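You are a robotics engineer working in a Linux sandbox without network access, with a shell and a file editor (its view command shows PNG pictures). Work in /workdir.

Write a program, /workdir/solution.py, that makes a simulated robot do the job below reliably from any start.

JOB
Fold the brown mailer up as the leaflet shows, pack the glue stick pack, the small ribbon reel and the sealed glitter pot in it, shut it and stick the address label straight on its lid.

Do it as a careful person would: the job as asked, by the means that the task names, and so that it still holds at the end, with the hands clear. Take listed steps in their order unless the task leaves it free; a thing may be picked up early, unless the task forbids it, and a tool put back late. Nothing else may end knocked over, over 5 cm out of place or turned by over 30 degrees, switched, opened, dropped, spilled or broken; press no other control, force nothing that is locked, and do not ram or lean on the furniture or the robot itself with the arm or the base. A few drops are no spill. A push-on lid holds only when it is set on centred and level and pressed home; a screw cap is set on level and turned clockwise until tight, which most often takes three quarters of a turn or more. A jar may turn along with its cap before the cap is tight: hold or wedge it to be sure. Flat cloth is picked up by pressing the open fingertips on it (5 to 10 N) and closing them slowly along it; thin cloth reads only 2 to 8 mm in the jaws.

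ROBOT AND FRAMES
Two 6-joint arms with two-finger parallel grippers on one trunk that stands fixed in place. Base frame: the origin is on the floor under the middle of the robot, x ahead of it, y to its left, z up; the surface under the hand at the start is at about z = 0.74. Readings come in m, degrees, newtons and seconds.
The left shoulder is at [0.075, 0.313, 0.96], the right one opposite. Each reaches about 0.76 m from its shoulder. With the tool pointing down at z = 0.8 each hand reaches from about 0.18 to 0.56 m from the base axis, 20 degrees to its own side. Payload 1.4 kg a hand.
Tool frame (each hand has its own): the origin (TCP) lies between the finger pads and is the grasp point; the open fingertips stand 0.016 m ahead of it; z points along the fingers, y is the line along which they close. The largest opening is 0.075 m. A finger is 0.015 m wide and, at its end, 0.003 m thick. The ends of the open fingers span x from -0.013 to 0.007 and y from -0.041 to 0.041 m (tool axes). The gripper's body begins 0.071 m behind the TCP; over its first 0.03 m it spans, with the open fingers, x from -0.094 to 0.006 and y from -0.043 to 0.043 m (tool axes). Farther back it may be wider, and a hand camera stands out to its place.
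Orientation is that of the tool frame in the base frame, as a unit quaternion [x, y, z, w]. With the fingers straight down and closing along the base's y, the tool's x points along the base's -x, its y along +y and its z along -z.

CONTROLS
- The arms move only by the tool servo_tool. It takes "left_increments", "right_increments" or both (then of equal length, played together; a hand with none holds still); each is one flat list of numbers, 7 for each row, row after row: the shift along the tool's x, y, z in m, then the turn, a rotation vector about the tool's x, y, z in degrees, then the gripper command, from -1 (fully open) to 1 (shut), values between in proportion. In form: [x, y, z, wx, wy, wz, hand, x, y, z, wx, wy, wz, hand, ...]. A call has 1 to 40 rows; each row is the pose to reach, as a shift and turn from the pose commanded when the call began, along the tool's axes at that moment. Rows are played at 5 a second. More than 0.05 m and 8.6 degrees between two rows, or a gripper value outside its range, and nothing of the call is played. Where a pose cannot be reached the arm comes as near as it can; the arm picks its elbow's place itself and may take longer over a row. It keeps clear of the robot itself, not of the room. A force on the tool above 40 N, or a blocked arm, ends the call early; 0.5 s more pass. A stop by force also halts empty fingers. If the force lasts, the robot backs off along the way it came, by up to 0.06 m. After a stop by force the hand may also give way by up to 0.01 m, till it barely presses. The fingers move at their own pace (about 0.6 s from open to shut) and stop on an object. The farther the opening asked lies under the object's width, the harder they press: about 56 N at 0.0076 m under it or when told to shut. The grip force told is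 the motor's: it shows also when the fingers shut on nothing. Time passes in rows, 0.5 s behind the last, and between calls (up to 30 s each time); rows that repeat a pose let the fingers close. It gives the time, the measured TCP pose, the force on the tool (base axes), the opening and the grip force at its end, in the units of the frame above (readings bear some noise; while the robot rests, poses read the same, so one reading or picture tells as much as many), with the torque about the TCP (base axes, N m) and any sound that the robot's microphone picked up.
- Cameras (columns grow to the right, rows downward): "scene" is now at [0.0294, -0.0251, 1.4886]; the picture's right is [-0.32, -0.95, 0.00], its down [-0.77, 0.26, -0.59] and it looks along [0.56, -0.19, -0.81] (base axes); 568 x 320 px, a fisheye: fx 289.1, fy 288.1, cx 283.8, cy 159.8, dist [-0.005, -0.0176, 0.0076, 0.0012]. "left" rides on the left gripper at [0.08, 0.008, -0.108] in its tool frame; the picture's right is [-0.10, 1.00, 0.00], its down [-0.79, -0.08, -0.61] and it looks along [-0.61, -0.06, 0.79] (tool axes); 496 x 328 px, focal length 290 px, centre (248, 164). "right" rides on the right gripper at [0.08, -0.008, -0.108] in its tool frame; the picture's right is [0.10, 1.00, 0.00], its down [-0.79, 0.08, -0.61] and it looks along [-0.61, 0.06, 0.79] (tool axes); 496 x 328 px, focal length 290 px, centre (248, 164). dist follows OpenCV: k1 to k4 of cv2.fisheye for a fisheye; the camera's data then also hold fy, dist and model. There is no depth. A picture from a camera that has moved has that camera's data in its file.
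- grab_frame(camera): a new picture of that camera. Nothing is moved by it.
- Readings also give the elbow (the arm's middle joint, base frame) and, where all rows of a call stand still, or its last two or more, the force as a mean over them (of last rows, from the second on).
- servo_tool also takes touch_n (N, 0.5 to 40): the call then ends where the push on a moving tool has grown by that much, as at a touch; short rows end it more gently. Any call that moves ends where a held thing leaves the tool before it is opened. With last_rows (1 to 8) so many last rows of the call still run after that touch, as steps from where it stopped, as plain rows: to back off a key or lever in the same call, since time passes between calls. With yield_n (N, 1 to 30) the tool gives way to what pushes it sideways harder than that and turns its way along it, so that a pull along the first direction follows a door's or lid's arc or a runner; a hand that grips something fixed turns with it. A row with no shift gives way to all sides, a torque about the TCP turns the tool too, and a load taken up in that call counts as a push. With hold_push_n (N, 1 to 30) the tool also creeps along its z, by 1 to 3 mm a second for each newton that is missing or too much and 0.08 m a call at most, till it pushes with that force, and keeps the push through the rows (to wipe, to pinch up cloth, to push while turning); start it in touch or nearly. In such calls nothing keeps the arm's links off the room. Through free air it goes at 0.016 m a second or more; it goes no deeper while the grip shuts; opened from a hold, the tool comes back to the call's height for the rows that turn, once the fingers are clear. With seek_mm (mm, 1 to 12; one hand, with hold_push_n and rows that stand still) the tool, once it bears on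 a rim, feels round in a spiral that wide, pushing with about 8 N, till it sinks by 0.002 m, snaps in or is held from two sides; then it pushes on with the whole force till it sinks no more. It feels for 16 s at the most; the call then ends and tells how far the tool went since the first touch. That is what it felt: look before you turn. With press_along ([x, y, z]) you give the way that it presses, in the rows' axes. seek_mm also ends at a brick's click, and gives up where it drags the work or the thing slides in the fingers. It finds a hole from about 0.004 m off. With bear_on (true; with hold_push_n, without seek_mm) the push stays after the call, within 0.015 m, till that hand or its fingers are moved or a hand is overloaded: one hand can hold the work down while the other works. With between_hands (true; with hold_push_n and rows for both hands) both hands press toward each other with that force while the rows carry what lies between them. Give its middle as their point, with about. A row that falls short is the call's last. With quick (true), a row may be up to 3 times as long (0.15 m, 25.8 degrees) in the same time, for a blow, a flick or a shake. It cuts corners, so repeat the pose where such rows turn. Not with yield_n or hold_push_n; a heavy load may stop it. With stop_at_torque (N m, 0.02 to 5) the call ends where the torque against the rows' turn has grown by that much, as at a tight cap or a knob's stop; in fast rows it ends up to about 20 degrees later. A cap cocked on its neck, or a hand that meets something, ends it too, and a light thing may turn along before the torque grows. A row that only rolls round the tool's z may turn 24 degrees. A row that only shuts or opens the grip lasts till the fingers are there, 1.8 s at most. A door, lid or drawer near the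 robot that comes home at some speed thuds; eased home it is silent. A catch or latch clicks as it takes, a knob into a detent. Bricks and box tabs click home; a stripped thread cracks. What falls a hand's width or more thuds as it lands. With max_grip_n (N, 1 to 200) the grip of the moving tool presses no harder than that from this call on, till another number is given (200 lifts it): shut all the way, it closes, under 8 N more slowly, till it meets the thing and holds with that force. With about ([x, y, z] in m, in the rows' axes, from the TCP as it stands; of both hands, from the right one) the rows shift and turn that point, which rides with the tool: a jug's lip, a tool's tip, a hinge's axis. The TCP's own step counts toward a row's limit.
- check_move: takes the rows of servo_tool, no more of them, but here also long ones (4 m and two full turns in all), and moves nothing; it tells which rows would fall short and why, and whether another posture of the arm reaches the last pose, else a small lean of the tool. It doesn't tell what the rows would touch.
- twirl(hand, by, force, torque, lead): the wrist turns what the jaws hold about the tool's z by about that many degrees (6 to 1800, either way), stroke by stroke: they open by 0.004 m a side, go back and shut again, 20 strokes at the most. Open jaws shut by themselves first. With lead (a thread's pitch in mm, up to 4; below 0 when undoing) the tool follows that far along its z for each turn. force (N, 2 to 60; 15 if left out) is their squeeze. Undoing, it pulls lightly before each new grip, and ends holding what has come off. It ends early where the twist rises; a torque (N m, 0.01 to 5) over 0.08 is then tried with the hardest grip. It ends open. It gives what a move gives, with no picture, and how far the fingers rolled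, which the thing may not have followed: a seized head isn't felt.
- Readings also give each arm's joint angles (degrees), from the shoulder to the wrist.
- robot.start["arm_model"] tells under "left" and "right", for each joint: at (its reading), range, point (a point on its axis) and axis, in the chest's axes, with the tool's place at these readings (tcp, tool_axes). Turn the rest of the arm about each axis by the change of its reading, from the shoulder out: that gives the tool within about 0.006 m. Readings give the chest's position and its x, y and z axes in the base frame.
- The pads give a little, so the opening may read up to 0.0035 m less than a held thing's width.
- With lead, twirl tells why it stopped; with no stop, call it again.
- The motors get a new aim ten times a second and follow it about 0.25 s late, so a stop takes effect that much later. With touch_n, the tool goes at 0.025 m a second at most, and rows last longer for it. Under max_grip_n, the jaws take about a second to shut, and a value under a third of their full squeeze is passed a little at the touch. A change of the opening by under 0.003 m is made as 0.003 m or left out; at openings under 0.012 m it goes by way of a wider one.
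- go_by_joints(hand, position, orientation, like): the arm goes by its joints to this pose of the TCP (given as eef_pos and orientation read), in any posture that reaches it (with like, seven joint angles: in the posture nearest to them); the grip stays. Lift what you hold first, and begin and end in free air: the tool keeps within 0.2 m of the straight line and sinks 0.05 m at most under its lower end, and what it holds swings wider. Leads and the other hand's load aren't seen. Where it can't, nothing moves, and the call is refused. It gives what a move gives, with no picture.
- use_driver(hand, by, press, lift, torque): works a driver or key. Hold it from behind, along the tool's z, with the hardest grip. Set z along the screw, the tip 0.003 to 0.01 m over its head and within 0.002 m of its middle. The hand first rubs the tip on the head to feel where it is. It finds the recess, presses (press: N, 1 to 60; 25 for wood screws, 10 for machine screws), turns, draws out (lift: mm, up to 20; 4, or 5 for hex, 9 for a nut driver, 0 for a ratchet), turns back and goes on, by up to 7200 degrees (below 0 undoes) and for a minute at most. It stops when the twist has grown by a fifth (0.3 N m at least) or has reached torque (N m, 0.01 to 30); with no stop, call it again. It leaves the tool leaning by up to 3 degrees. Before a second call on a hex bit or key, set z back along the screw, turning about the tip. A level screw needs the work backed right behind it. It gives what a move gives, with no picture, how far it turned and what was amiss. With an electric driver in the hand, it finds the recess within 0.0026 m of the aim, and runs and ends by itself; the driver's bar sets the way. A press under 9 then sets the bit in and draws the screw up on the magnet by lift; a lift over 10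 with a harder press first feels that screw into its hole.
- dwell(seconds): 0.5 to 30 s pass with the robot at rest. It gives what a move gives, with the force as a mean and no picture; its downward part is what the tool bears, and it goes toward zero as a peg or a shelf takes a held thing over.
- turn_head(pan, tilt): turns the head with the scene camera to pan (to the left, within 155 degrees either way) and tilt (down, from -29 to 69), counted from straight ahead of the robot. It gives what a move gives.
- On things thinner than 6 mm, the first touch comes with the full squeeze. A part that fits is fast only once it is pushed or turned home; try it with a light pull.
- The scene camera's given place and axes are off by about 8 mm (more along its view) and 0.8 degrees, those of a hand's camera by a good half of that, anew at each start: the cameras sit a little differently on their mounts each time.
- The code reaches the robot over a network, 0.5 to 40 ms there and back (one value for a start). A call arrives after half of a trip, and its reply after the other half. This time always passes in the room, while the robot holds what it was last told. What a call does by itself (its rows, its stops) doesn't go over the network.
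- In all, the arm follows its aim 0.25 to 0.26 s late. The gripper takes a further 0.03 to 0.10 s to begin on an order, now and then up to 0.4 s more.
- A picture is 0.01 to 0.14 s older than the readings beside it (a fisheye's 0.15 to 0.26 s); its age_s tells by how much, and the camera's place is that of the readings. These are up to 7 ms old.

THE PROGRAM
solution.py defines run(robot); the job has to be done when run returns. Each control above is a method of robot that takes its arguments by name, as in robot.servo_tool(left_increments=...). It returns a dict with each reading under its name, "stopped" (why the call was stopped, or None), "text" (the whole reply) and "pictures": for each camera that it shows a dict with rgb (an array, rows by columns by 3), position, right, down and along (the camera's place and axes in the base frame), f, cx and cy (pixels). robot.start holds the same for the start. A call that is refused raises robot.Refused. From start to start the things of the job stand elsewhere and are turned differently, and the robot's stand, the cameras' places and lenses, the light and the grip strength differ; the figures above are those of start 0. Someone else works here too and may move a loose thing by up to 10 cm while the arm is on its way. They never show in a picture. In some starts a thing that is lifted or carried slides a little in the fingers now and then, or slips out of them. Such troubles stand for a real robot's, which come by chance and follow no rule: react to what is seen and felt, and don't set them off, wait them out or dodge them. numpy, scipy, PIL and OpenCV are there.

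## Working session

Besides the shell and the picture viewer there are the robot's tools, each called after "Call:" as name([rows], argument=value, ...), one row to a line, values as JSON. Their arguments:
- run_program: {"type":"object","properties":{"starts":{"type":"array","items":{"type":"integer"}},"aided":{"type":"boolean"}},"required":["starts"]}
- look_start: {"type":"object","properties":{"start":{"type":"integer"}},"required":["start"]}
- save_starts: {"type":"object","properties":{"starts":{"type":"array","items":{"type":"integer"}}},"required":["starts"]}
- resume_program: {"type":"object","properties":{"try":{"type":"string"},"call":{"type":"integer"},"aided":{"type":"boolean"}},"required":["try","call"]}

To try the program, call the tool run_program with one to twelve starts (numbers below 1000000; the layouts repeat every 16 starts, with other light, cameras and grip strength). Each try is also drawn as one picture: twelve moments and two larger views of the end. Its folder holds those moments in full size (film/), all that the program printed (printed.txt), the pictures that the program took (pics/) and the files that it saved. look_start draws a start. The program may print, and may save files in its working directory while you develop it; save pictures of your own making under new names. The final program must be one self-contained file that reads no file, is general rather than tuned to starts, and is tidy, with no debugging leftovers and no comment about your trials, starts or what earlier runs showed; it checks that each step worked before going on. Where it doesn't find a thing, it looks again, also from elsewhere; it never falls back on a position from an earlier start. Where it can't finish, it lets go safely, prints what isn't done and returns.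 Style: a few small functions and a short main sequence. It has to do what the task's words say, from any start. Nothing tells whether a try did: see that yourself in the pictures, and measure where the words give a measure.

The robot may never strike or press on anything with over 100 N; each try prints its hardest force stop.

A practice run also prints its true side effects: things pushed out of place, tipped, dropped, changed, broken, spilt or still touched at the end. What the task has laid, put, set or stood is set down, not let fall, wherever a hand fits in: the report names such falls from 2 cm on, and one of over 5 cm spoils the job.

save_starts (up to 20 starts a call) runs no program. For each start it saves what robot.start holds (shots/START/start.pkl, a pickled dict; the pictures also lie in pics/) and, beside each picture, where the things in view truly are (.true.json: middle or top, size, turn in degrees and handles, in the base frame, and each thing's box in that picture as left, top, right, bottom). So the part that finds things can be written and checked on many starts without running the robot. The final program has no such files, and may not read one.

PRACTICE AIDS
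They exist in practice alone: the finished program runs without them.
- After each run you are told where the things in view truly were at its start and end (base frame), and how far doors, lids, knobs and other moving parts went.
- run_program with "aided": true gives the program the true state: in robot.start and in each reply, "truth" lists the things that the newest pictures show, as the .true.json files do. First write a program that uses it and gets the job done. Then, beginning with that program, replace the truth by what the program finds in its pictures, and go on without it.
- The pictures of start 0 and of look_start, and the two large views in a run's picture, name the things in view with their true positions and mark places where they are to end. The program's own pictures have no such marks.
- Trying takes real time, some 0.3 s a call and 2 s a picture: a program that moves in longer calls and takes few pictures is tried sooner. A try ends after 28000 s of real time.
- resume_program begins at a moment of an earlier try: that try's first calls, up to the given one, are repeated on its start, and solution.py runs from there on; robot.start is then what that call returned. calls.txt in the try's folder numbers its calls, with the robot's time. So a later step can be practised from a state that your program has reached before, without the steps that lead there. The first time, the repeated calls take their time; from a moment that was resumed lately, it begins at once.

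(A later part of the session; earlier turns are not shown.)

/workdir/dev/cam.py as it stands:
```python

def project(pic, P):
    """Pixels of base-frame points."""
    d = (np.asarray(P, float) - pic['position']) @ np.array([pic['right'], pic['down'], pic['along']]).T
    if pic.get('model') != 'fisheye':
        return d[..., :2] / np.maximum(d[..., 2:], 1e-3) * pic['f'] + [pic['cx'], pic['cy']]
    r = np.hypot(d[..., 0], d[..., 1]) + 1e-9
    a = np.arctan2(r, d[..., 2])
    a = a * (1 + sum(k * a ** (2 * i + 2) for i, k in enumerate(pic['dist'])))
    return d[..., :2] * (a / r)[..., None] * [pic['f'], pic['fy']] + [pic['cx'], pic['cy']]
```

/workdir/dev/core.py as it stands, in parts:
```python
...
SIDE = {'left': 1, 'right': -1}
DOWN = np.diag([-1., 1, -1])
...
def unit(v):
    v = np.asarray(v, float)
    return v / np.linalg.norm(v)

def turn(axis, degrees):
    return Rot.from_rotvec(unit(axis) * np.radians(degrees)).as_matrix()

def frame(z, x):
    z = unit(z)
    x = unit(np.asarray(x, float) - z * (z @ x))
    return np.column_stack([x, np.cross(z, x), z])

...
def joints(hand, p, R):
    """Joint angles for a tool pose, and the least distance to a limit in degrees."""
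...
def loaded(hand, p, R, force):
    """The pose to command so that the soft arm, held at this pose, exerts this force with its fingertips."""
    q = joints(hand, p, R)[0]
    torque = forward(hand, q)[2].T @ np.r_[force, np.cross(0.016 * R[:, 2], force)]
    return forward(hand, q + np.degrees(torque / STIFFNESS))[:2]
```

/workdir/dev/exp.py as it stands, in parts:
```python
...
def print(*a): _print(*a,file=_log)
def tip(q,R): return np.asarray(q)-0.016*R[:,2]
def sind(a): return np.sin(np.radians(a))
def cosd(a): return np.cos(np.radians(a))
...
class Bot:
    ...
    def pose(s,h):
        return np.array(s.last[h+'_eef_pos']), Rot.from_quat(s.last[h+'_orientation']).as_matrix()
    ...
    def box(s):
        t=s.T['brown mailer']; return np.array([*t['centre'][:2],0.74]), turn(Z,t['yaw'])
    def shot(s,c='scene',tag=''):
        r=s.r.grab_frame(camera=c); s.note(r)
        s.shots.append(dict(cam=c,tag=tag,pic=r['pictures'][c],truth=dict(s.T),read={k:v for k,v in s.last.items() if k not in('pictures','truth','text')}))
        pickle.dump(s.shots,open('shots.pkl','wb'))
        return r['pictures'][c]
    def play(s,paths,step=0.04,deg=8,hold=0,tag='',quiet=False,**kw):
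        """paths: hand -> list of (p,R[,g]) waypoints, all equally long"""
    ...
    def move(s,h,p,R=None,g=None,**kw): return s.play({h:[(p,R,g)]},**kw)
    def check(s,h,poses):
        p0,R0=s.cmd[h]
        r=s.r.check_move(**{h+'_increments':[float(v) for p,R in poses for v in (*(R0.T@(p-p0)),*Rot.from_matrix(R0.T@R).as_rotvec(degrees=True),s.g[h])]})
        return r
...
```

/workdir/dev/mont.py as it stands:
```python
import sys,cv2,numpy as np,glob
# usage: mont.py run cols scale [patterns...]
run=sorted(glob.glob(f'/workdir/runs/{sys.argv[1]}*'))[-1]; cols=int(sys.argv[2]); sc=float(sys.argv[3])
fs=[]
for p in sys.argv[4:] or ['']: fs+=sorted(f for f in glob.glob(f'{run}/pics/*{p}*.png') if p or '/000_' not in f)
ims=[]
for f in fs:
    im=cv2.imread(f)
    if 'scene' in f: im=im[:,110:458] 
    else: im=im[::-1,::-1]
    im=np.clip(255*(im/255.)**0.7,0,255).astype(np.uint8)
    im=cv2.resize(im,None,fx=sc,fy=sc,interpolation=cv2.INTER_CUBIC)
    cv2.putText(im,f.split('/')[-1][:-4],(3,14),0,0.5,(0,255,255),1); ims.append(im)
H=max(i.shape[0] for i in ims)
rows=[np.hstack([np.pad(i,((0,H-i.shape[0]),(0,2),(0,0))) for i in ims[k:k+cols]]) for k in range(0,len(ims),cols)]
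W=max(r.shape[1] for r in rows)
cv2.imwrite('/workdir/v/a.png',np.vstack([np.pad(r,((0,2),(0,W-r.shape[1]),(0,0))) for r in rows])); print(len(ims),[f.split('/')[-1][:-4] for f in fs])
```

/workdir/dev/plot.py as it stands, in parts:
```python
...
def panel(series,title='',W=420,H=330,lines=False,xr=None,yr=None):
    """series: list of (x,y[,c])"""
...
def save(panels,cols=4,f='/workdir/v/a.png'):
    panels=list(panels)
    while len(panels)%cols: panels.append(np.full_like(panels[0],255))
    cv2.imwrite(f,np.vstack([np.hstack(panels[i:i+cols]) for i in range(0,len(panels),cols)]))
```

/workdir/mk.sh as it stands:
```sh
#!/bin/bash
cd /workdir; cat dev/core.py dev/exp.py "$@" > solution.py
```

```bash
cd /workdir
cat > dev/e14.py <<'EOF'
def look(h,target,dist,az):
    s=SIDE[h]; C=np.array([0.08,0.008*s,-0.108]); al=unit([-0.61,-0.06*s,0.79])
    x=np.array([cosd(az),sind(az),0]); R=frame(-Z*cosd(37.6)+x*sind(37.6),x)
    return target-dist*(R@al)-R@C,R
def lift(b,h,hinge,inward,L,tilt,N,name,angles=(8,16,24,32,40,50),g=0.2):
    """edge friction lift about hinge point"""
    axis=np.cross(Z,inward); best=None
    for sx in (1,-1):
        R=turn(axis,-tilt)@frame(-Z,sx*axis); m=joints(h,hinge-L*inward,R)[1]
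        if best is None or m>best[0]: best=(m,R)
    Rr=best[1]; f=-Rr[:,1] if Rr[:,1]@inward>0 else Rr[:,1]; half=0.0375*(1-g)/2
    at=lambda q: tip(q,Rr)-half*f
    E=lambda d,w: hinge-(L+d)*inward+w*Z
    b.move(h,at(E(0.012,0.08)),Rr,g,quiet=True)
    b.move(h,at(E(0.012,0.01)),Rr,quiet=True)
    b.move(h,at(E(0.012,-0.006)),quiet=True,step=0.005)
    z=(b.pose(h)[0]+0.016*Rr[:,2]+half*f)[2]-0.74; print('z',z,best[0])
    b.move(h,at(E(0.012,z)),quiet=True)
    b.move(h,at(E(-0.005,z-0.001)),tag='slide',step=0.003)
    b.move(h,*loaded(h,at(E(0,z)),Rr,N*inward-1*Z),tag='push',step=0.01)
    for a in angles:
        e=lambda a: cosd(a)*inward-sind(a)*Z
        b.move(h,*loaded(h,at(hinge+z*Z-L*e(a)),Rr,N*e(a-min(a*2,18))),tag=f'a{a}',step=0.01)
        if a>20 and b.T['brown mailer '+name]['now']<2: break
    b.move(h,at(E(0.01,0.08)),Rr,tag='off')
def press(b,h,q,R,N=28):
    b.move(h,tip(q+0.08*Z,R),R,1,quiet=True)
    b.move(h,tip(q+0.01*Z,R),quiet=True)
    b.move(h,*loaded(h,tip(q+0.003*Z,R),R,-N*Z),tag='press',step=0.01)
def unpress(b,h,q,R):
    b.move(h,tip(q+0.005*Z,R),R,quiet=True,step=0.02); b.move(h,tip(q+0.1*Z,R),R,quiet=True)
def run(robot):
    b=Bot(robot)
    robot.turn_head(pan=0,tilt=62); b.shot()
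    o,B=b.box(); U,V=B[:,0],B[:,1]
    P=lambda u,v,w: o+B@[u,v,w]
    for k,(u,v) in enumerate(((0,0.17),(0.08,0.0),(0,-0.05))):
        best=max((joints('right',*look('right',P(u,v,0),0.26,az))[1],az) for az in range(60,200,10))
        print(best); b.play({'right':[(*look('right',P(u,v,0),0.26,best[1]),1)],'left':[([0.33,0.35,0.95],DOWN,1)]},quiet=True); b.shot('right')
    RH=frame(-Z-0.5*U+0.0*V,-V+0.5*U)
    for N in (14,18):
        o,B=b.box(); U,V=B[:,0],B[:,1]
        q=P(-0.035,0.03,0); press(b,'right',q,RH)
        lift(b,'left',P(-0.035,-0.0515,0),V,0.053,6,N,'front wall')
        unpress(b,'right',q,RH); b.shot()
        if b.T['brown mailer front wall']['now']>12: break
    o,B=b.box(); U,V=B[:,0],B[:,1]
    RH=frame(-Z-0.7*U+0.4*V,-V)
    q=P(0.04,0.175,0); press(b,'right',q,RH)
    lift(b,'left',P(-0.077,0.175,0),U,0.047,6,11,'left lid wing',angles=(10,20,30,40,50,60))
    unpress(b,'right',q,RH); b.shot()
    print(list(b.T))
EOF
./mk.sh dev/e14.py; python3 - <<'EOF'
import json,glob
names=set()
for f in glob.glob('/workdir/shots/*/pics/*.true.json'):
    for t in json.load(open(f))['things']: names.add(t['name'])
print(sorted(names))
EOF
```

```text
['address label', 'brown mailer', 'brown mailer back wall', 'brown mailer front wall', 'brown mailer inside', 'brown mailer left back ear', 'brown mailer left front ear', 'brown mailer left inner wall', 'brown mailer left lid wing', 'brown mailer left outer wall', 'brown mailer left wall top', 'brown mailer lid', 'brown mailer right back ear', 'brown mailer right front ear', 'brown mailer right inner wall', 'brown mailer right lid wing', 'brown mailer right outer wall', 'brown mailer right wall top', 'brown mailer tuck flap', 'glue stick pack', 'label feeder', 'order parts board', 'sealed glitter pot', 'small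 ribbon reel']
```

Call:
run_program(starts=[14], aided=true)

```text
start 14: the program crashed; ended at 64 s after 48 calls; force stops 0; side effects: order box lid is still touched; picture: runs/017_start14/film.png
truly, at the start (base frame, m): brown mailer middle [0.38, -0.017, 0.741], turned -87.0 degrees; glue stick pack middle [0.333, 0.278, 0.761], turned 171.0 degrees; brown mailer inside top [0.384, -0.017, 0.743], turned -87.0 degrees; small ribbon reel middle [0.367, 0.35, 0.764], turned -15.0 degrees; sealed glitter pot middle [0.476, 0.353, 0.765], turned -123.0 degrees; address label middle [0.352, -0.329, 0.815], turned -85.0 degrees; brown mailer right front ear middle [0.31, -0.128, 0.741], turned to -0.0 degrees (shut 90.0, open 0.0); brown mailer front wall middle [0.302, -0.022, 0.741], turned to 0.0 degrees (shut 90.0, open 0.0); brown mailer right outer wall middle [0.387, -0.132, 0.741], turned to -0.0 degrees (shut 90.0, open 0.0); brown mailer right wall top middle [0.388, -0.162, 0.741], turned to -0.0 degrees (shut 90.0, open 0.0); brown mailer right inner wall middle [0.39, -0.191, 0.741], turned to -0.0 degrees (shut 90.0, open 0.0); brown mailer right back ear middle [0.463, -0.12, 0.741], turned to 0.0 degrees (shut 90.0, open 0.0); brown mailer back wall middle [0.458, -0.012, 0.741], turned to -0.0 degrees (shut 90.0, open 0.0); brown mailer left front ear middle [0.297, 0.086, 0.741], turned to -0.0 degrees (shut 90.0, open 0.0); brown mailer left outer wall middle [0.373, 0.098, 0.741], turned to -0.0 degrees (shut 90.0, open 0.0); brown mailer left inner wall middle [0.37, 0.157, 0.741], turned to -0.0 degrees (shut 90.0, open 0.0)
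truly, at the end (base frame, m): brown mailer middle [0.381, -0.016, 0.742], turned -87.0 degrees; glue stick pack middle [0.333, 0.278, 0.761], turned 171.0 degrees; brown mailer inside top [0.385, -0.016, 0.743], turned -87.0 degrees; small ribbon reel middle [0.367, 0.35, 0.764], turned -15.0 degrees; sealed glitter pot middle [0.476, 0.353, 0.765], turned -123.0 degrees; address label middle [0.352, -0.329, 0.815], turned -85.0 degrees; brown mailer right lid wing middle [0.542, -0.102, 0.742], turned to 0.2 degrees (shut 90.0, open 0.0); brown mailer lid middle [0.535, -0.007, 0.741], turned to 0.0 degrees (shut 90.0, open 0.0); brown mailer left lid wing middle [0.53, 0.089, 0.742], turned to 0.0 degrees (shut 90.0, open 0.0); brown mailer tuck flap middle [0.608, -0.002, 0.742], turned to 0.1 degrees (shut 90.0, open 0.0); brown mailer left back ear middle [0.451, 0.096, 0.742], turned to 0.0 degrees (shut 90.0, open 0.0); brown mailer back wall middle [0.459, -0.011, 0.741], turned to -0.0 degrees (shut 90.0, open 0.0); brown mailer right back ear middle [0.464, -0.118, 0.742], turned to 0.2 degrees (shut 90.0, open 0.0); brown mailer left outer wall middle [0.374, 0.099, 0.742], turned to 0.0 degrees (shut 90.0, open 0.0); brown mailer left wall top middle [0.373, 0.129, 0.742], turned to -0.0 degrees (shut 90.0, open 0.0); brown mailer left inner wall middle [0.371, 0.158, 0.742], turned to -0.0 degrees (shut 90.0, open 0.0)
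truly, parts that move: brown mailer right front ear turns from 90 (shut) to 0 (open) degrees: -0 at the start, -0 to -0 on the way, -0 at the end; brown mailer front wall turns from 90 (shut) to 0 (open) degrees: 0 at the start, 0 to 1.1 on the way, 1 at the end; brown mailer right outer wall turns from 90 (shut) to 0 (open) degrees: -0 at the start, -0 to -0 on the way, 0 at the end; brown mailer right wall top turns from 90 (shut) to 0 (open) degrees: -0 at the start, -0 to -0 on the way, -0 at the end; brown mailer right inner wall turns from 90 (shut) to 0 (open) degrees: -0 at the start, -0 to -0 on the way, -0 at the end; brown mailer right back ear turns from 90 (shut) to 0 (open) degrees: 0 at the start, 0 to 0.2 on the way, 0.2 at the end; brown mailer back wall turns from 90 (shut) to 0 (open) degrees: -0 at the start, -0 to -0 on the way, -0 at the end; brown mailer left front ear turns from 90 (shut) to 0 (open) degrees: -0 at the start, -0 to -0 on the way, 0 at the end
Traceback (most recent call last):
  File "solution.py", line 191, in run
    lift(b,'left',P(-0.077,0.175,0),U,0.047,6,11,'left lid wing',angles=(10,20,30,40,50,60))
    ~~~~^^^^^^^^^^^^^^^^^^^^^^^^^^^^^^^^^^^^^^^^^^^^^^^^^^^^^^^^^^^^^^^^^^^^^^^^^^^^^^^^^^^^
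  File "solution.py", line 161, in lift
    b.move(h,*loaded(h,at(E(0,z)),Rr,N*inward-1*Z),tag='push',step=0.01)
              ~~~~~~^^^^^^^^^^^^^^^^^^^^^^^^^^^^^^
  File "solution.py", line 58, in loaded
    torque = forward(hand, q)[2].T @ np.r_[force, np.cross(0.016 * R[:, 2], force)]
             ~~~~~~~^^^^^^^^^
  File "solution.py", line 45, in forward
    for (offset, axis, zero), angle in zip(links, q):
                                       ~~~^^^^^^^^^^
TypeError: 'NoneType' object is not iterable
```

```bash
cd /workdir; cut -c1-190 runs/017*/log.txt; cat > dev/rect.py <<'EOF'
import pickle,sys,glob
exec(open('/workdir/dev/core.py').read()); exec(open('/workdir/dev/cam.py').read())
S=pickle.load(open(glob.glob(f'runs/{sys.argv[1]}*')[0]+'/shots.pkl','rb'))
tiles=[]
for i in map(int,sys.argv[2:]):
    s=S[i]; pic=s['pic']; t=s['truth']['brown mailer']; o=np.array([*t['centre'][:2],0.743]); B=turn(Z,t['yaw'])
    us=np.arange(-0.22,0.22,0.0005); vs=np.arange(0.27,-0.12,-0.0005)
    G=np.stack([*np.meshgrid(us,vs),np.zeros((len(vs),len(us)))],-1)
    px=project(pic,o+G@B.T).astype(np.float32)
    im=cv2.remap(pic['rgb'][...,::-1].copy(),px[...,0],px[...,1],cv2.INTER_CUBIC)
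    tiles.append(np.clip(255*(im/255.)**0.8,0,255).astype(np.uint8))
cv2.imwrite('v/a.png',np.hstack(tiles))
EOF
python3 dev/rect.py 017 1 2
```

```text
(np.float64(8.542218903824995), 100)
(np.float64(38.08829857058937), 110)
(np.float64(33.05766917560335), 120)
[press] r: (-26 24 -2) e(-58 47 83) F(0 -1 27) | (380 -17 741) -87.0 t0 
   >> left hand out of reach, approached as far as the arm can: row 10 (row 10: the arm would meet the other arm; short by 0.024 m and 6.0 degrees)
   >> left hand out of reach, approached as far as the arm can: row 1 (row 1: the arm would meet the other arm; short by 0.032 m and 4.0 degrees)
z -0.0007802772749070375 58.00318519975795
[slide] l: (-37 -94 1) e(-2 -9 1) F(-2 -2 1) | (380 -17 741) -87.0 t0 
   >> left hand out of reach, approached as far as the arm can: row 1 (row 1: the arm would meet the other arm; short by 0.009 m and 3.0 degrees)
[push] l: (-37 -94 1) e(0 0 0) F(-1 -2 1) | (380 -17 741) -87.0 t0 
   >> left hand out of reach, approached as far as the arm can: row 1 (row 1: the arm would meet the other arm; short by 0.01 m and 2.0 degrees)
[a8] l: (-37 -94 1) e(0 0 0) F(-1 -2 1) | (380 -17 741) -87.0 t0 
   >> left hand out of reach, approached as far as the arm can: row 1 (row 1: the arm would meet the other arm; short by 0.009 m and 2.0 degrees)
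[a16] l: (-37 -94 1) e(0 0 0) F(-2 -2 2) | (380 -17 741) -87.0 t0 
   >> left hand out of reach, approached as far as the arm can: row 1 (row 1: the arm would meet the other arm; short by 0.01 m and 2.0 degrees)
[a24] l: (-37 -94 1) e(0 0 0) F(-1 -3 1) | (380 -17 741) -87.0 t0 
   >> left hand out of reach, approached as far as the arm can: row 1 (row 1: the arm would meet the other arm; short by 0.024 m and 4.0 degrees)
[off] l: (-38 -94 2) e(0 0 0) F(0 -1 -0) | (380 -17 741) -87.0 t0 
   >> right hand out of reach, approached as far as the arm can: row 2 (row 2: the arm would meet the other arm; short by 0.033 m and 0.0 degrees)
   >> right hand out of reach, approached as far as the arm can: row 1 (row 1: the arm would meet the other arm; short by 0.026 m and 0.0 degrees)
[press] r: (-26 24 0) e(-59 47 86) F(0 1 28) | (381 -17 741) -87.0 t0 
   >> left hand out of reach, approached as far as the arm can: row 1 (row 1: the arm would meet the other arm; short by 0.014 m and 2.0 degrees)
z 0.003919722725092889 57.93749432840026
[slide] l: (-31 -89 13) e(4 -4 8) F(-2 -3 -1) | (381 -17 741) -87.0 t0 front=1
   >> left hand out of reach, approached as far as the arm can: row 2 (row 2: the arm would meet the other arm; short by 0.009 m and 2.0 degrees)
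[push] l: (-31 -88 13) e(0 0 0) F(-2 -5 -1) | (381 -17 741) -87.0 t0 front=1
   >> left hand out of reach, approached as far as the arm can: row 1 (row 1: the arm would meet the other arm; short by 0.01 m and 2.0 degrees)
[a8] l: (-31 -88 13) e(0 0 0) F(-2 -4 -1) | (381 -17 741) -87.0 t0 front=1
   >> left hand out of reach, approached as far as the arm can: row 1 (row 1: the arm would meet the other arm; short by 0.009 m and 2.0 degrees)
[a16] l: (-31 -88 13) e(0 0 0) F(-1 -5 -2) | (381 -17 741) -87.0 t0 front=1
   >> left hand out of reach, approached as far as the arm can: row 1 (row 1: the arm would meet the other arm; short by 0.009 m and 2.0 degrees)
[a24] l: (-31 -88 13) e(0 0 0) F(-2 -4 -0) | (381 -17 741) -87.0 t0 front=1
   >> left hand out of reach, approached as far as the arm can: row 1 (row 1: the arm would meet the other arm; short by 0.034 m and 1.0 degrees)
[off] l: (-31 -88 13) e(0 0 0) F(-1 -5 0) | (381 -17 741) -87.0 t0 front=1
   >> right hand out of reach, approached as far as the arm can: row 2 (row 2: the arm would meet the other arm; short by 0.013 m and 0.0 degrees)
   >> stops so far: 1 | stopped in row 20 (right hand): the arm was blocked (hand on something outside); the commanded pose is now the measured one
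[press] r: (40 166 6) e(0 0 0) F(-0 -1 2) | (381 -16 742) -87.0 t0 front=1
!! margin left -41.9
   >> left hand out of reach, approached as far as the arm can: row 11 (row 11: the arm can't take that pose from this posture; short by 0.024 m and 7.0 degrees) | stops so far: 1
!! margin left -31.3
   >> left hand out of reach, approached as far as the arm can: row 1 (row 1: the arm can't take that pose from this posture; short by 0.028 m and 6.0 degrees) | stops so far: 1
!! margin left -26.4
   >> left hand out of reach, approached as far as the arm can: row 5 (row 5: the arm can't take that pose from this posture; short by 0.005 m and 0.0 degrees) | stops so far: 1
z 0.052819722725092944 -29.243712227607013
!! margin left -31.7
   >> left hand out of reach, approached as far as the arm can: row 1 (row 1: the arm can't take that pose from this posture; short by 0.028 m and 0.0 degrees) | stops so far: 1
!! margin left -37.9
   >> left hand out of reach, approached as far as the arm can: row 1 (row 1: the arm can't take that pose from this posture; short by 0.003 m and 0.0 degrees) | stops so far: 1
[slide] l: (-114 150 54) e(0 0 0) F(1 -0 0) | (381 -16 742) -87.0 t0 
```

View /workdir/v/a.png

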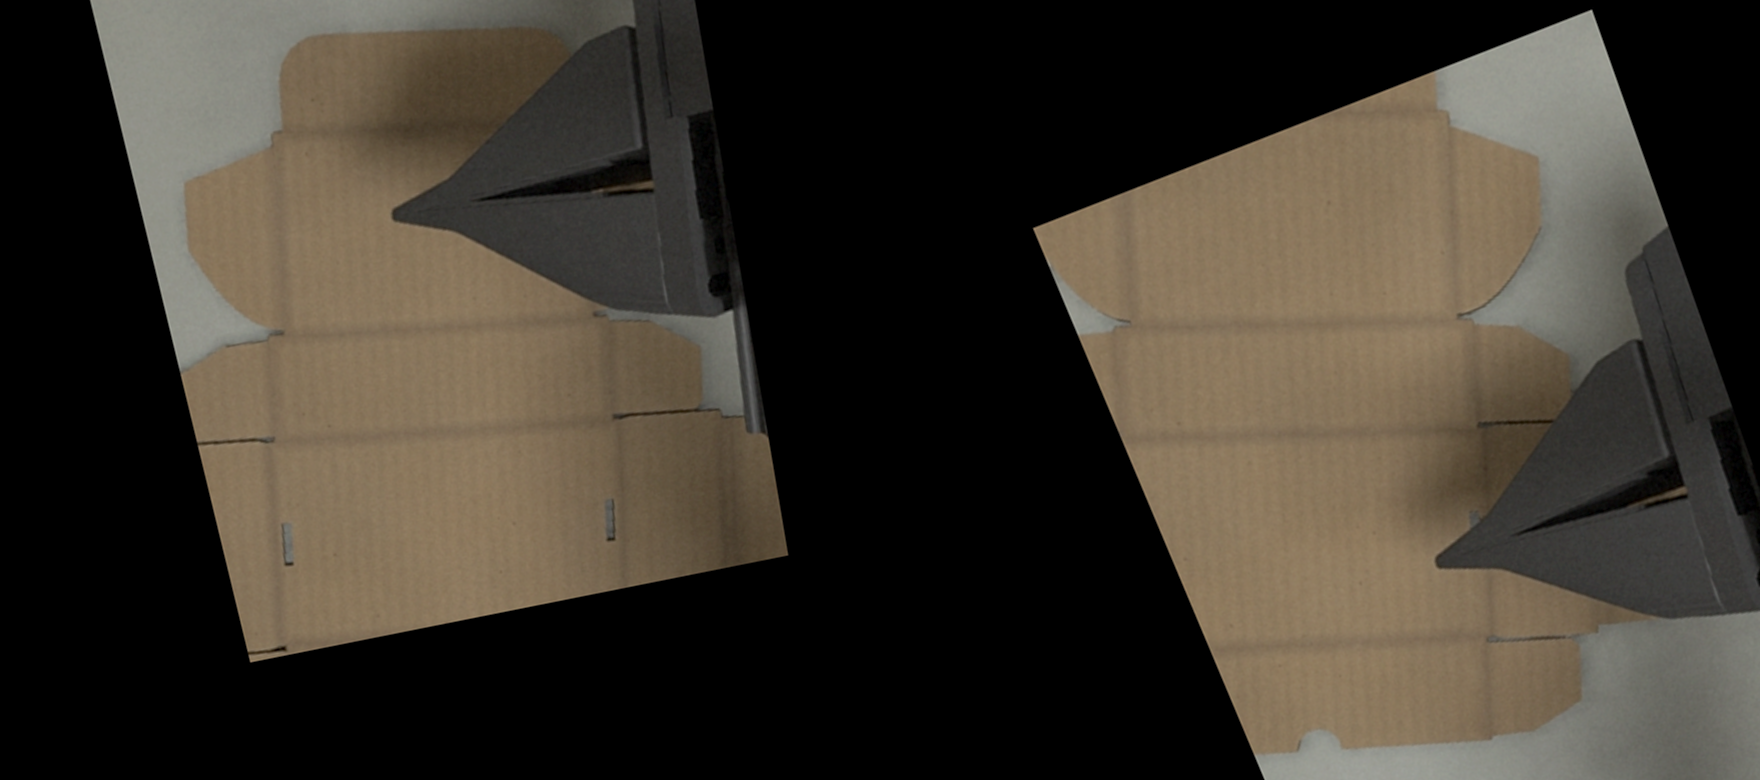

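```bash
cd /workdir
cat > dev/e15.py <<'EOF'
import re
def rnd(rng,h):
    s=SIDE[h]; t=rng.uniform(0,50); az=rng.uniform(-40,150); z=np.array([sind(t)*cosd(az),-s*sind(t)*sind(az),-cosd(t)])
    a=rng.uniform(110,320); return frame(z,[cosd(a),-s*sind(a),0])
def run(robot):
    b=Bot(robot); rng=np.random.default_rng(1); out=[]
    b.play({'right':[([0.33,-0.25,0.95],DOWN,1)],'left':[([0.35,0.2,0.95],DOWN,1)]})
    for k in range(10):
        while True:
            R=rnd(rng,'left'); p=np.array([rng.uniform(0.33,0.42),rng.uniform(0.03,0.07),0.87])
            if joints('left',p,R)[1]>10: break
        g=[-1,1][k%2]; b.play({'left':[(p,R,g)],'right':[(None,None,[-1,1][k//2%2])]},hold=2)
        n=0
        while n<45:
            R=rnd(rng,'right'); c=b.pose('left')[0]+[rng.uniform(-0.1,0.1),0,rng.uniform(-0.07,0.07)]
            ds=np.arange(0.27,-0.04,-0.008)
            if min(joints('right',c-d*Y,R)[1] for d in ds[::4])<4: continue
            n+=1
            t=b.check('right',[(c-d*Y,R) for d in ds])['text']
            out.append(dict(left=b.pose('left'),leftcmd=b.cmd['left'],g=dict(b.g),R=R,ps=[c-d*Y for d in ds],text=t))
    pickle.dump(out,open('arms.pkl','wb'))
    b.play({'right':[([0.26,-0.05,0.93],DOWN,1)],'left':[([0.35,0.35,0.95],DOWN,1)]})
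    for t in (0,-20,-35): b.move('right',[0.28,-0.05,0.88],turn(Y,-t)@DOWN); b.shot('right')
    R=frame(-Z+0.3*Y,unit([-0.3,1,0])); b.move('right',[0.27,-0.1,0.86],R); b.shot('right')
    R=frame(-Z+1.0*Y,unit([-0.3,-1,0]));
    b.move('right',[0.3,-0.15,0.9],DOWN)
    R=frame(-Z+1.0*Y-0.2*X,unit([-0.2,-1,0])); b.move('right',[0.22,-0.1,0.8],R); b.shot('right')
EOF
./mk.sh dev/e15.py
```

```text
(no output)
```

Call:
run_program(starts=[6])

```text
start 6: the program ran to its end; ended at 48 s after 473 calls; force stops 0; side effects: none; picture: runs/018_start6/film.png
truly, at the start (base frame, m): brown mailer middle [0.35, 0.024, 0.741], turned -157.0 degrees; glue stick pack middle [0.328, 0.304, 0.76], turned -124.0 degrees; brown mailer inside top [0.351, 0.02, 0.743], turned -157.0 degrees; small ribbon reel middle [0.437, 0.34, 0.764], turned 0.0 degrees; sealed glitter pot middle [0.318, 0.482, 0.76], turned -146.0 degrees; address label middle [0.319, -0.298, 0.815], turned -94.0 degrees; brown mailer right outer wall middle [0.244, -0.021, 0.741], turned to -0.0 degrees (shut 90.0, open 0.0); brown mailer right wall top middle [0.216, -0.033, 0.741], turned to -0.0 degrees (shut 90.0, open 0.0); brown mailer right back ear middle [0.281, -0.089, 0.741], turned to 0.0 degrees (shut 90.0, open 0.0); brown mailer right inner wall middle [0.19, -0.044, 0.741], turned to -0.0 degrees (shut 90.0, open 0.0); brown mailer right front ear middle [0.221, 0.052, 0.741], turned to -0.0 degrees (shut 90.0, open 0.0); brown mailer back wall middle [0.38, -0.048, 0.741], turned to -0.0 degrees (shut 90.0, open 0.0); brown mailer front wall middle [0.319, 0.095, 0.741], turned to 0.0 degrees (shut 90.0, open 0.0); brown mailer right lid wing middle [0.322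, -0.157, 0.741], turned to 0.0 degrees (shut 90.0, open 0.0); order parts board middle [0.401, 0.399, 0.746], turned -83.0 degrees; brown mailer lid middle [0.41, -0.119, 0.741], turned to -0.0 degrees (shut 90.0, open 0.0)
truly, at the end (base frame, m): brown mailer middle [0.35, 0.024, 0.741], turned -157.0 degrees; glue stick pack middle [0.328, 0.304, 0.76], turned -124.0 degrees; brown mailer inside top [0.351, 0.02, 0.743], turned -157.0 degrees; small ribbon reel middle [0.437, 0.34, 0.764], turned 0.0 degrees; sealed glitter pot middle [0.318, 0.482, 0.76], turned -146.0 degrees; brown mailer right back ear middle [0.281, -0.089, 0.741], turned to 0.0 degrees (shut 90.0, open 0.0); brown mailer right inner wall middle [0.19, -0.044, 0.741], turned to -0.0 degrees (shut 90.0, open 0.0); brown mailer right wall top middle [0.216, -0.033, 0.741], turned to -0.0 degrees (shut 90.0, open 0.0); brown mailer right outer wall middle [0.244, -0.021, 0.741], turned to -0.0 degrees (shut 90.0, open 0.0); brown mailer right lid wing middle [0.322, -0.157, 0.741], turned to 0.0 degrees (shut 90.0, open 0.0); brown mailer right front ear middle [0.221, 0.052, 0.741], turned to -0.0 degrees (shut 90.0, open 0.0); brown mailer back wall middle [0.38, -0.048, 0.741], turned to -0.0 degrees (shut 90.0, open 0.0); brown mailer lid middle [0.41, -0.119, 0.741], turned to -0.0 degrees (shut 90.0, open 0.0); order parts board middle [0.401, 0.399, 0.746], turned -83.0 degrees; brown mailer front wall middle [0.319, 0.095, 0.741], turned to 0.0 degrees (shut 90.0, open 0.0); brown mailer tuck flap middle [0.439, -0.186, 0.741], turned to -0.0 degrees (shut 90.0, open 0.0)
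truly, parts that move: brown mailer right outer wall turns from 90 (shut) to 0 (open) degrees: -0 at the start, -0 to -0 on the way, -0 at the end; brown mailer right wall top turns from 90 (shut) to 0 (open) degrees: -0 at the start, -0 to -0 on the way, -0 at the end; brown mailer right back ear turns from 90 (shut) to 0 (open) degrees: 0 at the start, 0 to 0 on the way, 0 at the end; brown mailer right inner wall turns from 90 (shut) to 0 (open) degrees: -0 at the start, -0 to -0 on the way, -0 at the end; brown mailer right front ear turns from 90 (shut) to 0 (open) degrees: -0 at the start, -0 to -0 on the way, -0 at the end; brown mailer back wall turns from 90 (shut) to 0 (open) degrees: -0 at the start, -0 to -0 on the way, -0 at the end; brown mailer front wall turns from 90 (shut) to 0 (open) degrees: 0 at the start, 0 to 0 on the way, 0 at the end; brown mailer right lid wing turns from 90 (shut) to 0 (open) degrees: 0 at the start, 0 to 0 on the way, 0 at the end
```

```bash
cd /workdir; cut -c1-190 runs/018*/log.txt; python3 dev/mont.py 018 3 1
```

```text
[] r: (329 -249 937) e(-1 1 3) F(2 1 -0) l: (349 201 935) e(-1 1 1) F(-3 1 -1) | () None tNone 
[] l: (372 24 858) e(-5 -2 3) F(-1 1 -0) r: (330 -248 938) e(-0 2 4) F(-1 0 1) | () None tNone 
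[] l: (356 38 852) e(1 0 -3) F(1 -1 0) r: (330 -248 938) e(-0 2 4) F(0 1 0) | () None tNone 
[] l: (370 50 855) e(-1 -0 1) F(-1 2 -0) r: (330 -248 938) e(-0 2 4) F(0 1 -1) | () None tNone 
[] l: (358 43 854) e(-0 1 -0) F(0 -0 -1) r: (330 -248 938) e(-0 2 4) F(0 -0 1) | () None tNone 
[] l: (382 44 858) e(-1 -0 1) F(-1 0 -0) r: (330 -248 938) e(-0 2 4) F(0 -0 -0) | () None tNone 
[] l: (368 43 854) e(1 -0 -1) F(1 -0 -0) r: (330 -248 938) e(-0 2 4) F(0 -0 1) | () None tNone 
[] l: (395 42 856) e(1 -0 1) F(-1 0 0) r: (330 -248 938) e(-0 2 4) F(0 0 0) | () None tNone 
[] l: (399 30 852) e(1 0 -2) F(1 -0 -0) r: (330 -248 938) e(-0 2 4) F(0 0 -0) | () None tNone 
[] l: (407 31 854) e(-0 -1 -0) F(-2 0 -0) r: (330 -248 938) e(-0 2 4) F(-0 -0 0) | () None tNone 
[] l: (395 39 852) e(-0 0 -2) F(1 -1 0) r: (330 -248 938) e(-0 2 4) F(0 -0 0) | () None tNone 
[] r: (260 -50 914) e(-0 -1 0) F(-1 -1 -1) l: (350 350 933) e(0 1 -1) F(3 0 0) | () None tNone 
[] r: (279 -50 866) e(-1 0 2) F(1 2 0) | () None tNone 
[] r: (274 -50 866) e(-1 -0 1) F(0 2 0) | () None tNone 
!! margin right -1.8
[] r: (271 -50 867) e(-1 -0 0) F(-4 -2 0) | () None tNone 
[] r: (270 -95 845) e(0 1 0) F(2 -0 -0) | () None tNone 
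[] r: (298 -151 885) e(-2 -1 0) F(-0 -1 -1) | () None tNone 
[] r: (220 -89 787) e(2 -1 -2) F(-0 1 1) | () None tNone 
5 ['469_right', '472_right', '474_right', '476_right', '480_right']
```

View /workdir/v/a.png

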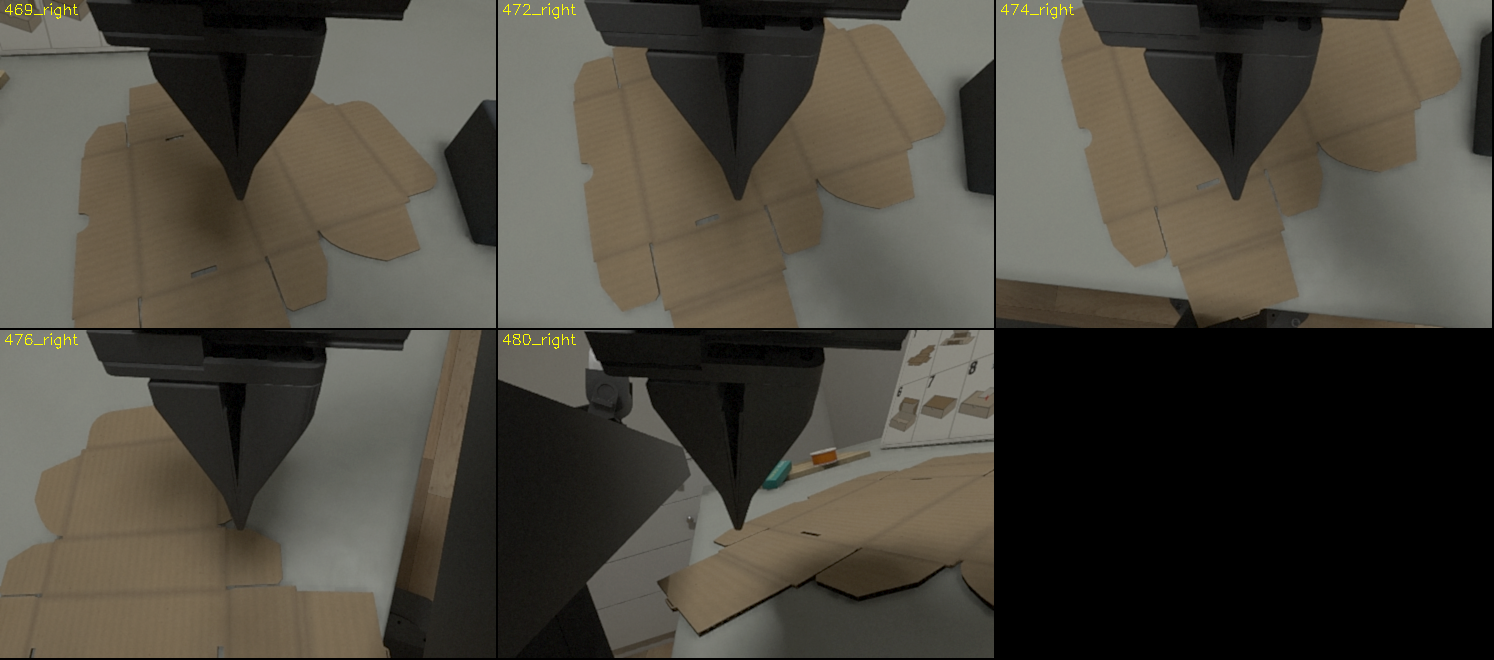

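```bash
cd /workdir; cat > dev/hand.py <<'EOF'

def hand_spheres(hand, opening):
    """Spheres (x, y, z, radius) in the tool frame that fill the gripper, its camera and its motor."""
    finger = [(0.003, 0.0015, 0.0145, 0.0015), (-0.008, 0.0015, 0.0145, 0.0015), (0.002, 0.003, 0.004, 0.003), (-0.017, 0.003, 0.004, 0.003),
              (0, 0.005, -0.009, 0.005), (-0.014, 0.005, -0.009, 0.005), (-0.027, 0.005, -0.009, 0.005), (-0.003, 0.008, -0.025, 0.008), (-0.02, 0.008, -0.025, 0.008),
              (-0.037, 0.008, -0.025, 0.008), (-0.008, 0.013, -0.048, 0.013), (-0.033, 0.013, -0.048, 0.013), (-0.058, 0.013, -0.048, 0.013),
              (-0.008, 0.016, -0.064, 0.013), (-0.04, 0.016, -0.064, 0.013), (-0.072, 0.016, -0.064, 0.013)]
    rest = [(x, y, -0.086, 0.016) for x in (-0.008, -0.032, -0.056, -0.08) for y in (-0.029, 0, 0.029)]
    rest += [(-0.044, 0, z, 0.033) for z in (-0.115, -0.14, -0.166)] + [(x, 0, -0.135, 0.01) for x in (0, 0.02, 0.04, 0.06)]
    rest += [(0.088, 0.008 * SIDE[hand], -0.125, 0.024)]
    return np.array([(x, s * (y + opening / 2), z, r) for s in (-1, 1) for x, y, z, r in finger] + rest)

def arm_spheres(hand, p, R, opening):
    """The same in the base frame, with the wrist and the forearm."""
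    S = hand_spheres(hand, opening)
    S[:, :3] = p + S[:, :3] @ R.T
    q = joints(hand, p, R)[0]
    if q is None:
        return S
    out = turn(Z, -SIDE[hand] * q[0])
    upper = turn(Y, q[1]); fore = turn(Y, q[1] + q[2] - 90)
    elbow = [0.06, 0.3 * SIDE[hand], 0.96] + out @ (0.02 * X + upper @ (0.264 * Z))
    wrist = elbow + out @ fore @ [0.245, 0, 0.06]
    j5 = p + R @ [-0.044, 0, -0.1663]
    links = [(*(wrist + (j5 - wrist) * t), 0.036) for t in (0, 0.5)] + [(*(wrist - out @ fore @ X * d), 0.033) for d in (0.04, 0.08, 0.13, 0.18)]
    return np.vstack([S, links])

def gap(A, B):
    return np.min(np.linalg.norm(A[:, None, :3] - B[:, :3], axis=2) - A[:, 3:] - B[:, 3])
EOF
cat > dev/fit_arms.py <<'EOF'
import pickle,re
for f in ('core','hand','plot'): exec(open(f'/workdir/dev/{f}.py').read())
np.set_printoptions(precision=3,suppress=True,linewidth=200)
D=pickle.load(open('runs/018_start6/arms.pkl','rb'))
from collections import defaultdict
res=defaultdict(list)
def nm(i): return 'fing' if i<32 else 'body' if i<44 else 'motor' if i<47 else 'stalk' if i<51 else 'cam' if i<52 else 'wrist' if i<54 else 'fore'
for d in D:
    m=re.search(r'\(row (\d+): the arm would meet the other arm',d['text'])
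    if not m: continue
    k=int(m[1])-1
    if k==0: continue
    A=arm_spheres('left',*d['left'],0.0375*(1-d['g']['left'])); Bs=arm_spheres('right',(d['ps'][k]+d['ps'][k-1])/2,d['R'],0.0375*(1-d['g']['right']))
    M=np.linalg.norm(A[:,None,:3]-Bs[:,:3],axis=2)-A[:,3:]-Bs[:,3]; i,j=np.unravel_index(M.argmin(),M.shape)
    res[tuple(sorted((nm(i),nm(j))))].append(M.min()*1000)
for k,v in sorted(res.items()): print(k,len(v),np.percentile(v,[0,10,50,90,100]).round())
# stand
Dd,F=pickle.load(open('dev/trunkpts.pkl','rb')); res=defaultdict(list)
for p,R in Dd:
    A=arm_spheres('right',p,R,0); g=np.hypot(np.maximum(A[:,0]-0.14,0),np.maximum(A[:,2]-0.85,0))-A[:,3]
    res[nm(g.argmin())].append(g.min()*1000)
for k,v in sorted(res.items()): print(k,len(v),np.percentile(v,[0,10,50,90,100]).round())
EOF
python3 dev/fit_arms.py
```

```text
('body', 'body') 67 [-30. -23.  -2.  28.  41.]
('body', 'cam') 26 [-34. -32. -20.  24.  48.]
('body', 'fing') 137 [-25. -20.  -6.  27.  61.]
('body', 'motor') 6 [-28. -10.  21.  44.  50.]
('body', 'stalk') 5 [-21. -16.   6.  19.  26.]
('cam', 'cam') 3 [-27. -27. -25. -25. -25.]
('cam', 'fing') 13 [-26. -26. -20.   7.  21.]
('cam', 'motor') 32 [-40. -33. -11.  33.  56.]
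('cam', 'stalk') 4 [-26. -24. -21. -19. -19.]
('cam', 'wrist') 5 [-14. -13. -11.   9.  12.]
('fing', 'fing') 62 [-21. -19.  -6.  19.  35.]
('fing', 'motor') 21 [-39. -27. -19.  44.  61.]
('fing', 'stalk') 12 [-18. -13.  -5.  10.  13.]
('stalk', 'stalk') 1 [-10. -10. -10. -10. -10.]
body 111 [11. 14. 20. 26. 31.]
cam 186 [-22.   6.  12.  17.  26.]
fing 26 [15. 17. 20. 27. 28.]
motor 22 [13. 14. 19. 23. 29.]
wrist 3 [15. 17. 26. 27. 27.]
```

```bash
cd /workdir; cat >> dev/fit_arms.py <<'EOF'
xs=[];ys=[];cs=[];sh=[]
for n,d in enumerate(D):
    m=re.search(r'\(row (\d+): the arm would meet the other arm; short by ([\d.]+) m and ([\d.]+)',d['text'])
    if not m: continue
    k=int(m[1])-1
    if k==0: continue
    A=arm_spheres('left',*d['left'],0.0375*(1-d['g']['left'])); Bs=arm_spheres('right',(d['ps'][k]+d['ps'][k-1])/2,d['R'],0.0375*(1-d['g']['right']))
    xs.append(n); ys.append(gap(A,Bs)*1000); cs.append((d['ps'][k]-d['left'][0])); sh.append((float(m[2]),float(m[3])))
cs=np.array(cs); sh=np.array(sh)
save([panel([(xs,ys)],'n'),panel([(cs[:,0],ys)],'dx'),panel([(cs[:,2],ys)],'dz'),panel([(sh[:,0],ys,sh[:,1])],'short')])
for d in D[:4]: print(d['text'][:330])
EOF
python3 dev/fit_arms.py | tail -4
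```

```text
right hand would fall short: row 37, 38, 39 (row 37: the arm would meet the other arm; short by 0.011 m and 0.0 degrees; no clear posture reaches the last pose from here; it does with the tool turned by [21.0, 14.0, 17.0] degrees about the base axes)
right hand would fall short: row 29, 30, 31, 32, 33, 34, 35, 36, 37, 38, 39 (row 29: the arm would meet the other arm; short by 0.006 m and 0.0 degrees; no clear posture reaches the last pose from here; it does with the tool turned by [4.0, -14.0, 3.0] degrees about the base axes)
right hand would fall short: row 23, 24, 25, 26, 27, 28, 29, 30, 31, 32, 33, 34, 35, 36, 37, 38, 39 (row 23: the arm would meet the other arm; short by 0.007 m and 0.0 degrees; no clear posture reaches the last pose from here)
every row is in reach
```

View /workdir/v/a.png

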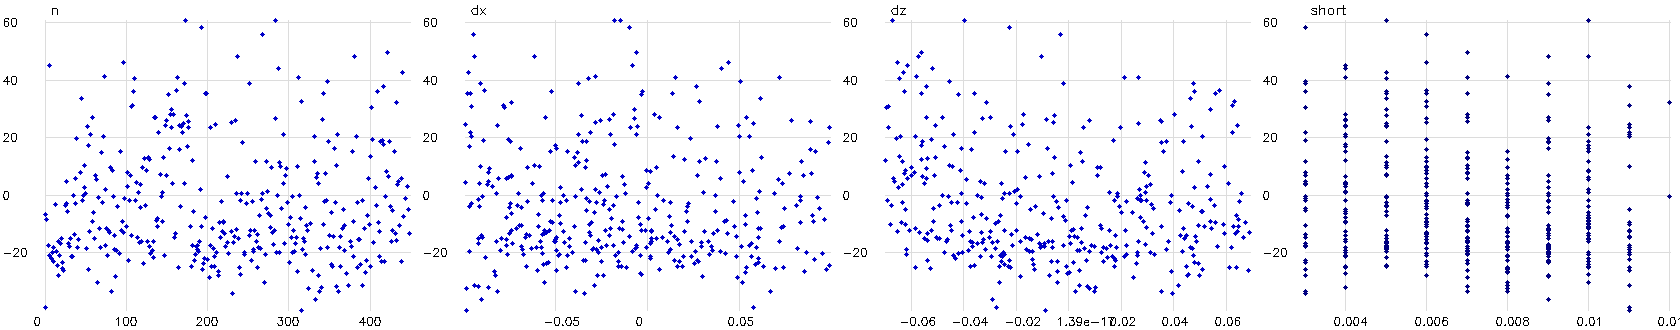

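```bash
cd /workdir; cat >> dev/fit_arms.py <<'EOF'
G=['fing','body','motor','stalk','cam','wrist','fore']; idx=np.array([G.index(nm(i)) for i in range(58)])
Ms=[]
for n,d in enumerate(D):
    m=re.search(r'\(row (\d+): the arm would meet the other arm; short by ([\d.]+) m and ([\d.]+)',d['text'])
    if not m: continue
    k=int(m[1])-1
    if k==0: continue
    A=arm_spheres('left',*d['left'],0.0375*(1-d['g']['left'])); Bs=arm_spheres('right',d['ps'][k]-float(m[2])*Y,d['R'],0.0375*(1-d['g']['right']))
    M=np.linalg.norm(A[:,None,:3]-Bs[:,:3],axis=2)-A[:,3:]-Bs[:,3]
    Ms.append([[M[idx==a][:,idx==b].min()*1000 for b in range(7)] for a in range(7)])
Ms=np.array(Ms)
print(G)
for pc in (0,3,10): print(np.percentile(Ms,pc,axis=0).round())
EOF
python3 dev/fit_arms.py | tail -22
```

```text
['fing', 'body', 'motor', 'stalk', 'cam', 'wrist', 'fore']
[[-24. -25. -32. -15. -27.   9.  44.]
 [-27. -29. -26. -21. -30.   4.  37.]
 [-29. -17.   8. -11. -36.  35.  58.]
 [-16. -17. -31. -12. -21.   2.  39.]
 [-23. -36. -41. -27. -27.  -5.  37.]
 [ 15.  14.  41.   4. -13.  49.  51.]
 [ 55.  53.  65.  35.  29.  12.  33.]]
[[-18. -18.  -7.  -1.  -1.  34.  98.]
 [-18. -20.  -3.  -0.  -6.  31.  84.]
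 [-11.   1.  26.  13.  -4.  53.  79.]
 [  2.  -4.   3.  31.  18.  34.  94.]
 [ -3. -13. -11.   6.  23.  27.  85.]
 [ 36.  34.  54.  29.  17.  57.  73.]
 [ 84.  71.  76.  79.  68.  67.  99.]]
[[-13. -14.   4.  23.  28.  54. 118.]
 [-13. -11.   9.  27.  31.  45. 102.]
 [  6.  10.  38.  41.  35.  61.  94.]
 [ 33.  25.  28.  49.  62.  56. 113.]
 [ 33.  15.  17.  47.  61.  48. 106.]
 [ 53.  48.  62.  78.  77.  63.  86.]
 [104.  94.  87. 119. 117.  78. 107.]]
```

```bash
cd /workdir; cat > dev/fit_arms2.py <<'EOF'
import pickle,re
for f in ('core','hand','plot'): exec(open(f'/workdir/dev/{f}.py').read())
from scipy.optimize import least_squares
np.set_printoptions(precision=3,suppress=True,linewidth=200)
D=pickle.load(open('runs/018_start6/arms.pkl','rb'))
PA=[];RA=[];PB=[];RB=[];GA=[];GB=[]
for d in D:
    m=re.search(r'\(row (\d+): the arm would meet the other arm; short by ([\d.]+) m and ([\d.]+)',d['text'])
    if not m or m[1]=='1': continue
    PA.append(d['leftcmd'][0]);RA.append(d['leftcmd'][1]);PB.append(d['ps'][int(m[1])-1]-float(m[2])*Y);RB.append(d['R']); GA.append(d['g']['left']); GB.append(d['g']['right'])
PA,RA,PB,RB,GA,GB=map(np.array,(PA,RA,PB,RB,GA,GB))
def res(x,K):
    S=x.reshape(K,4); A=PA[:,None]+np.einsum('nij,kj->nki',RA,S[:,:3]); B=PB[:,None]+np.einsum('nij,kj->nki',RB,S[:,:3]*[1,-1,1])
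    return (np.linalg.norm(A[:,:,None]-B[:,None],axis=3)-S[:,3][:,None]-S[:,3]).reshape(len(PA),-1).min(1)*1000
rng=np.random.default_rng(0)
for K in (1,2,3,4):
    best=min((least_squares(res,np.c_[rng.normal([-0.02,0,-0.08],[0.03,0.01,0.05],(K,3)),np.full(K,0.04)].ravel(),args=(K,),loss='soft_l1',f_scale=3) for _ in range(6)),key=lambda r:r.cost)
    print(K,best.x.reshape(K,4),np.percentile(best.fun,[0,5,25,50,75,95,100]).round(1))
EOF
python3 dev/fit_arms2.py
```

```text
1 [[-0.04   0.006 -0.157  0.074]] [-27.6 -16.8  -8.8  -0.1  11.1  49.9  88.2]
2 [[ 0.061 -0.038 -0.005  0.03 ]
 [-0.044  0.003 -0.163  0.072]] [-48.2 -17.3  -7.9   0.1   9.4  32.8  72.6]
3 [[ 0.056 -0.024 -0.005  0.028]
 [-0.079 -0.037 -0.031  0.017]
 [-0.044  0.003 -0.174  0.073]] [-45.9 -16.8  -5.8  -0.2   6.9  23.5  69.8]
4 [[ 0.051  0.019 -0.048  0.031]
 [-0.045  0.    -0.176  0.072]
 [-0.069  0.048 -0.089  0.012]
 [-0.1   -0.07  -0.004  0.011]] [-35.7 -15.1  -6.1  -0.    6.6  26.2  71. ]
```

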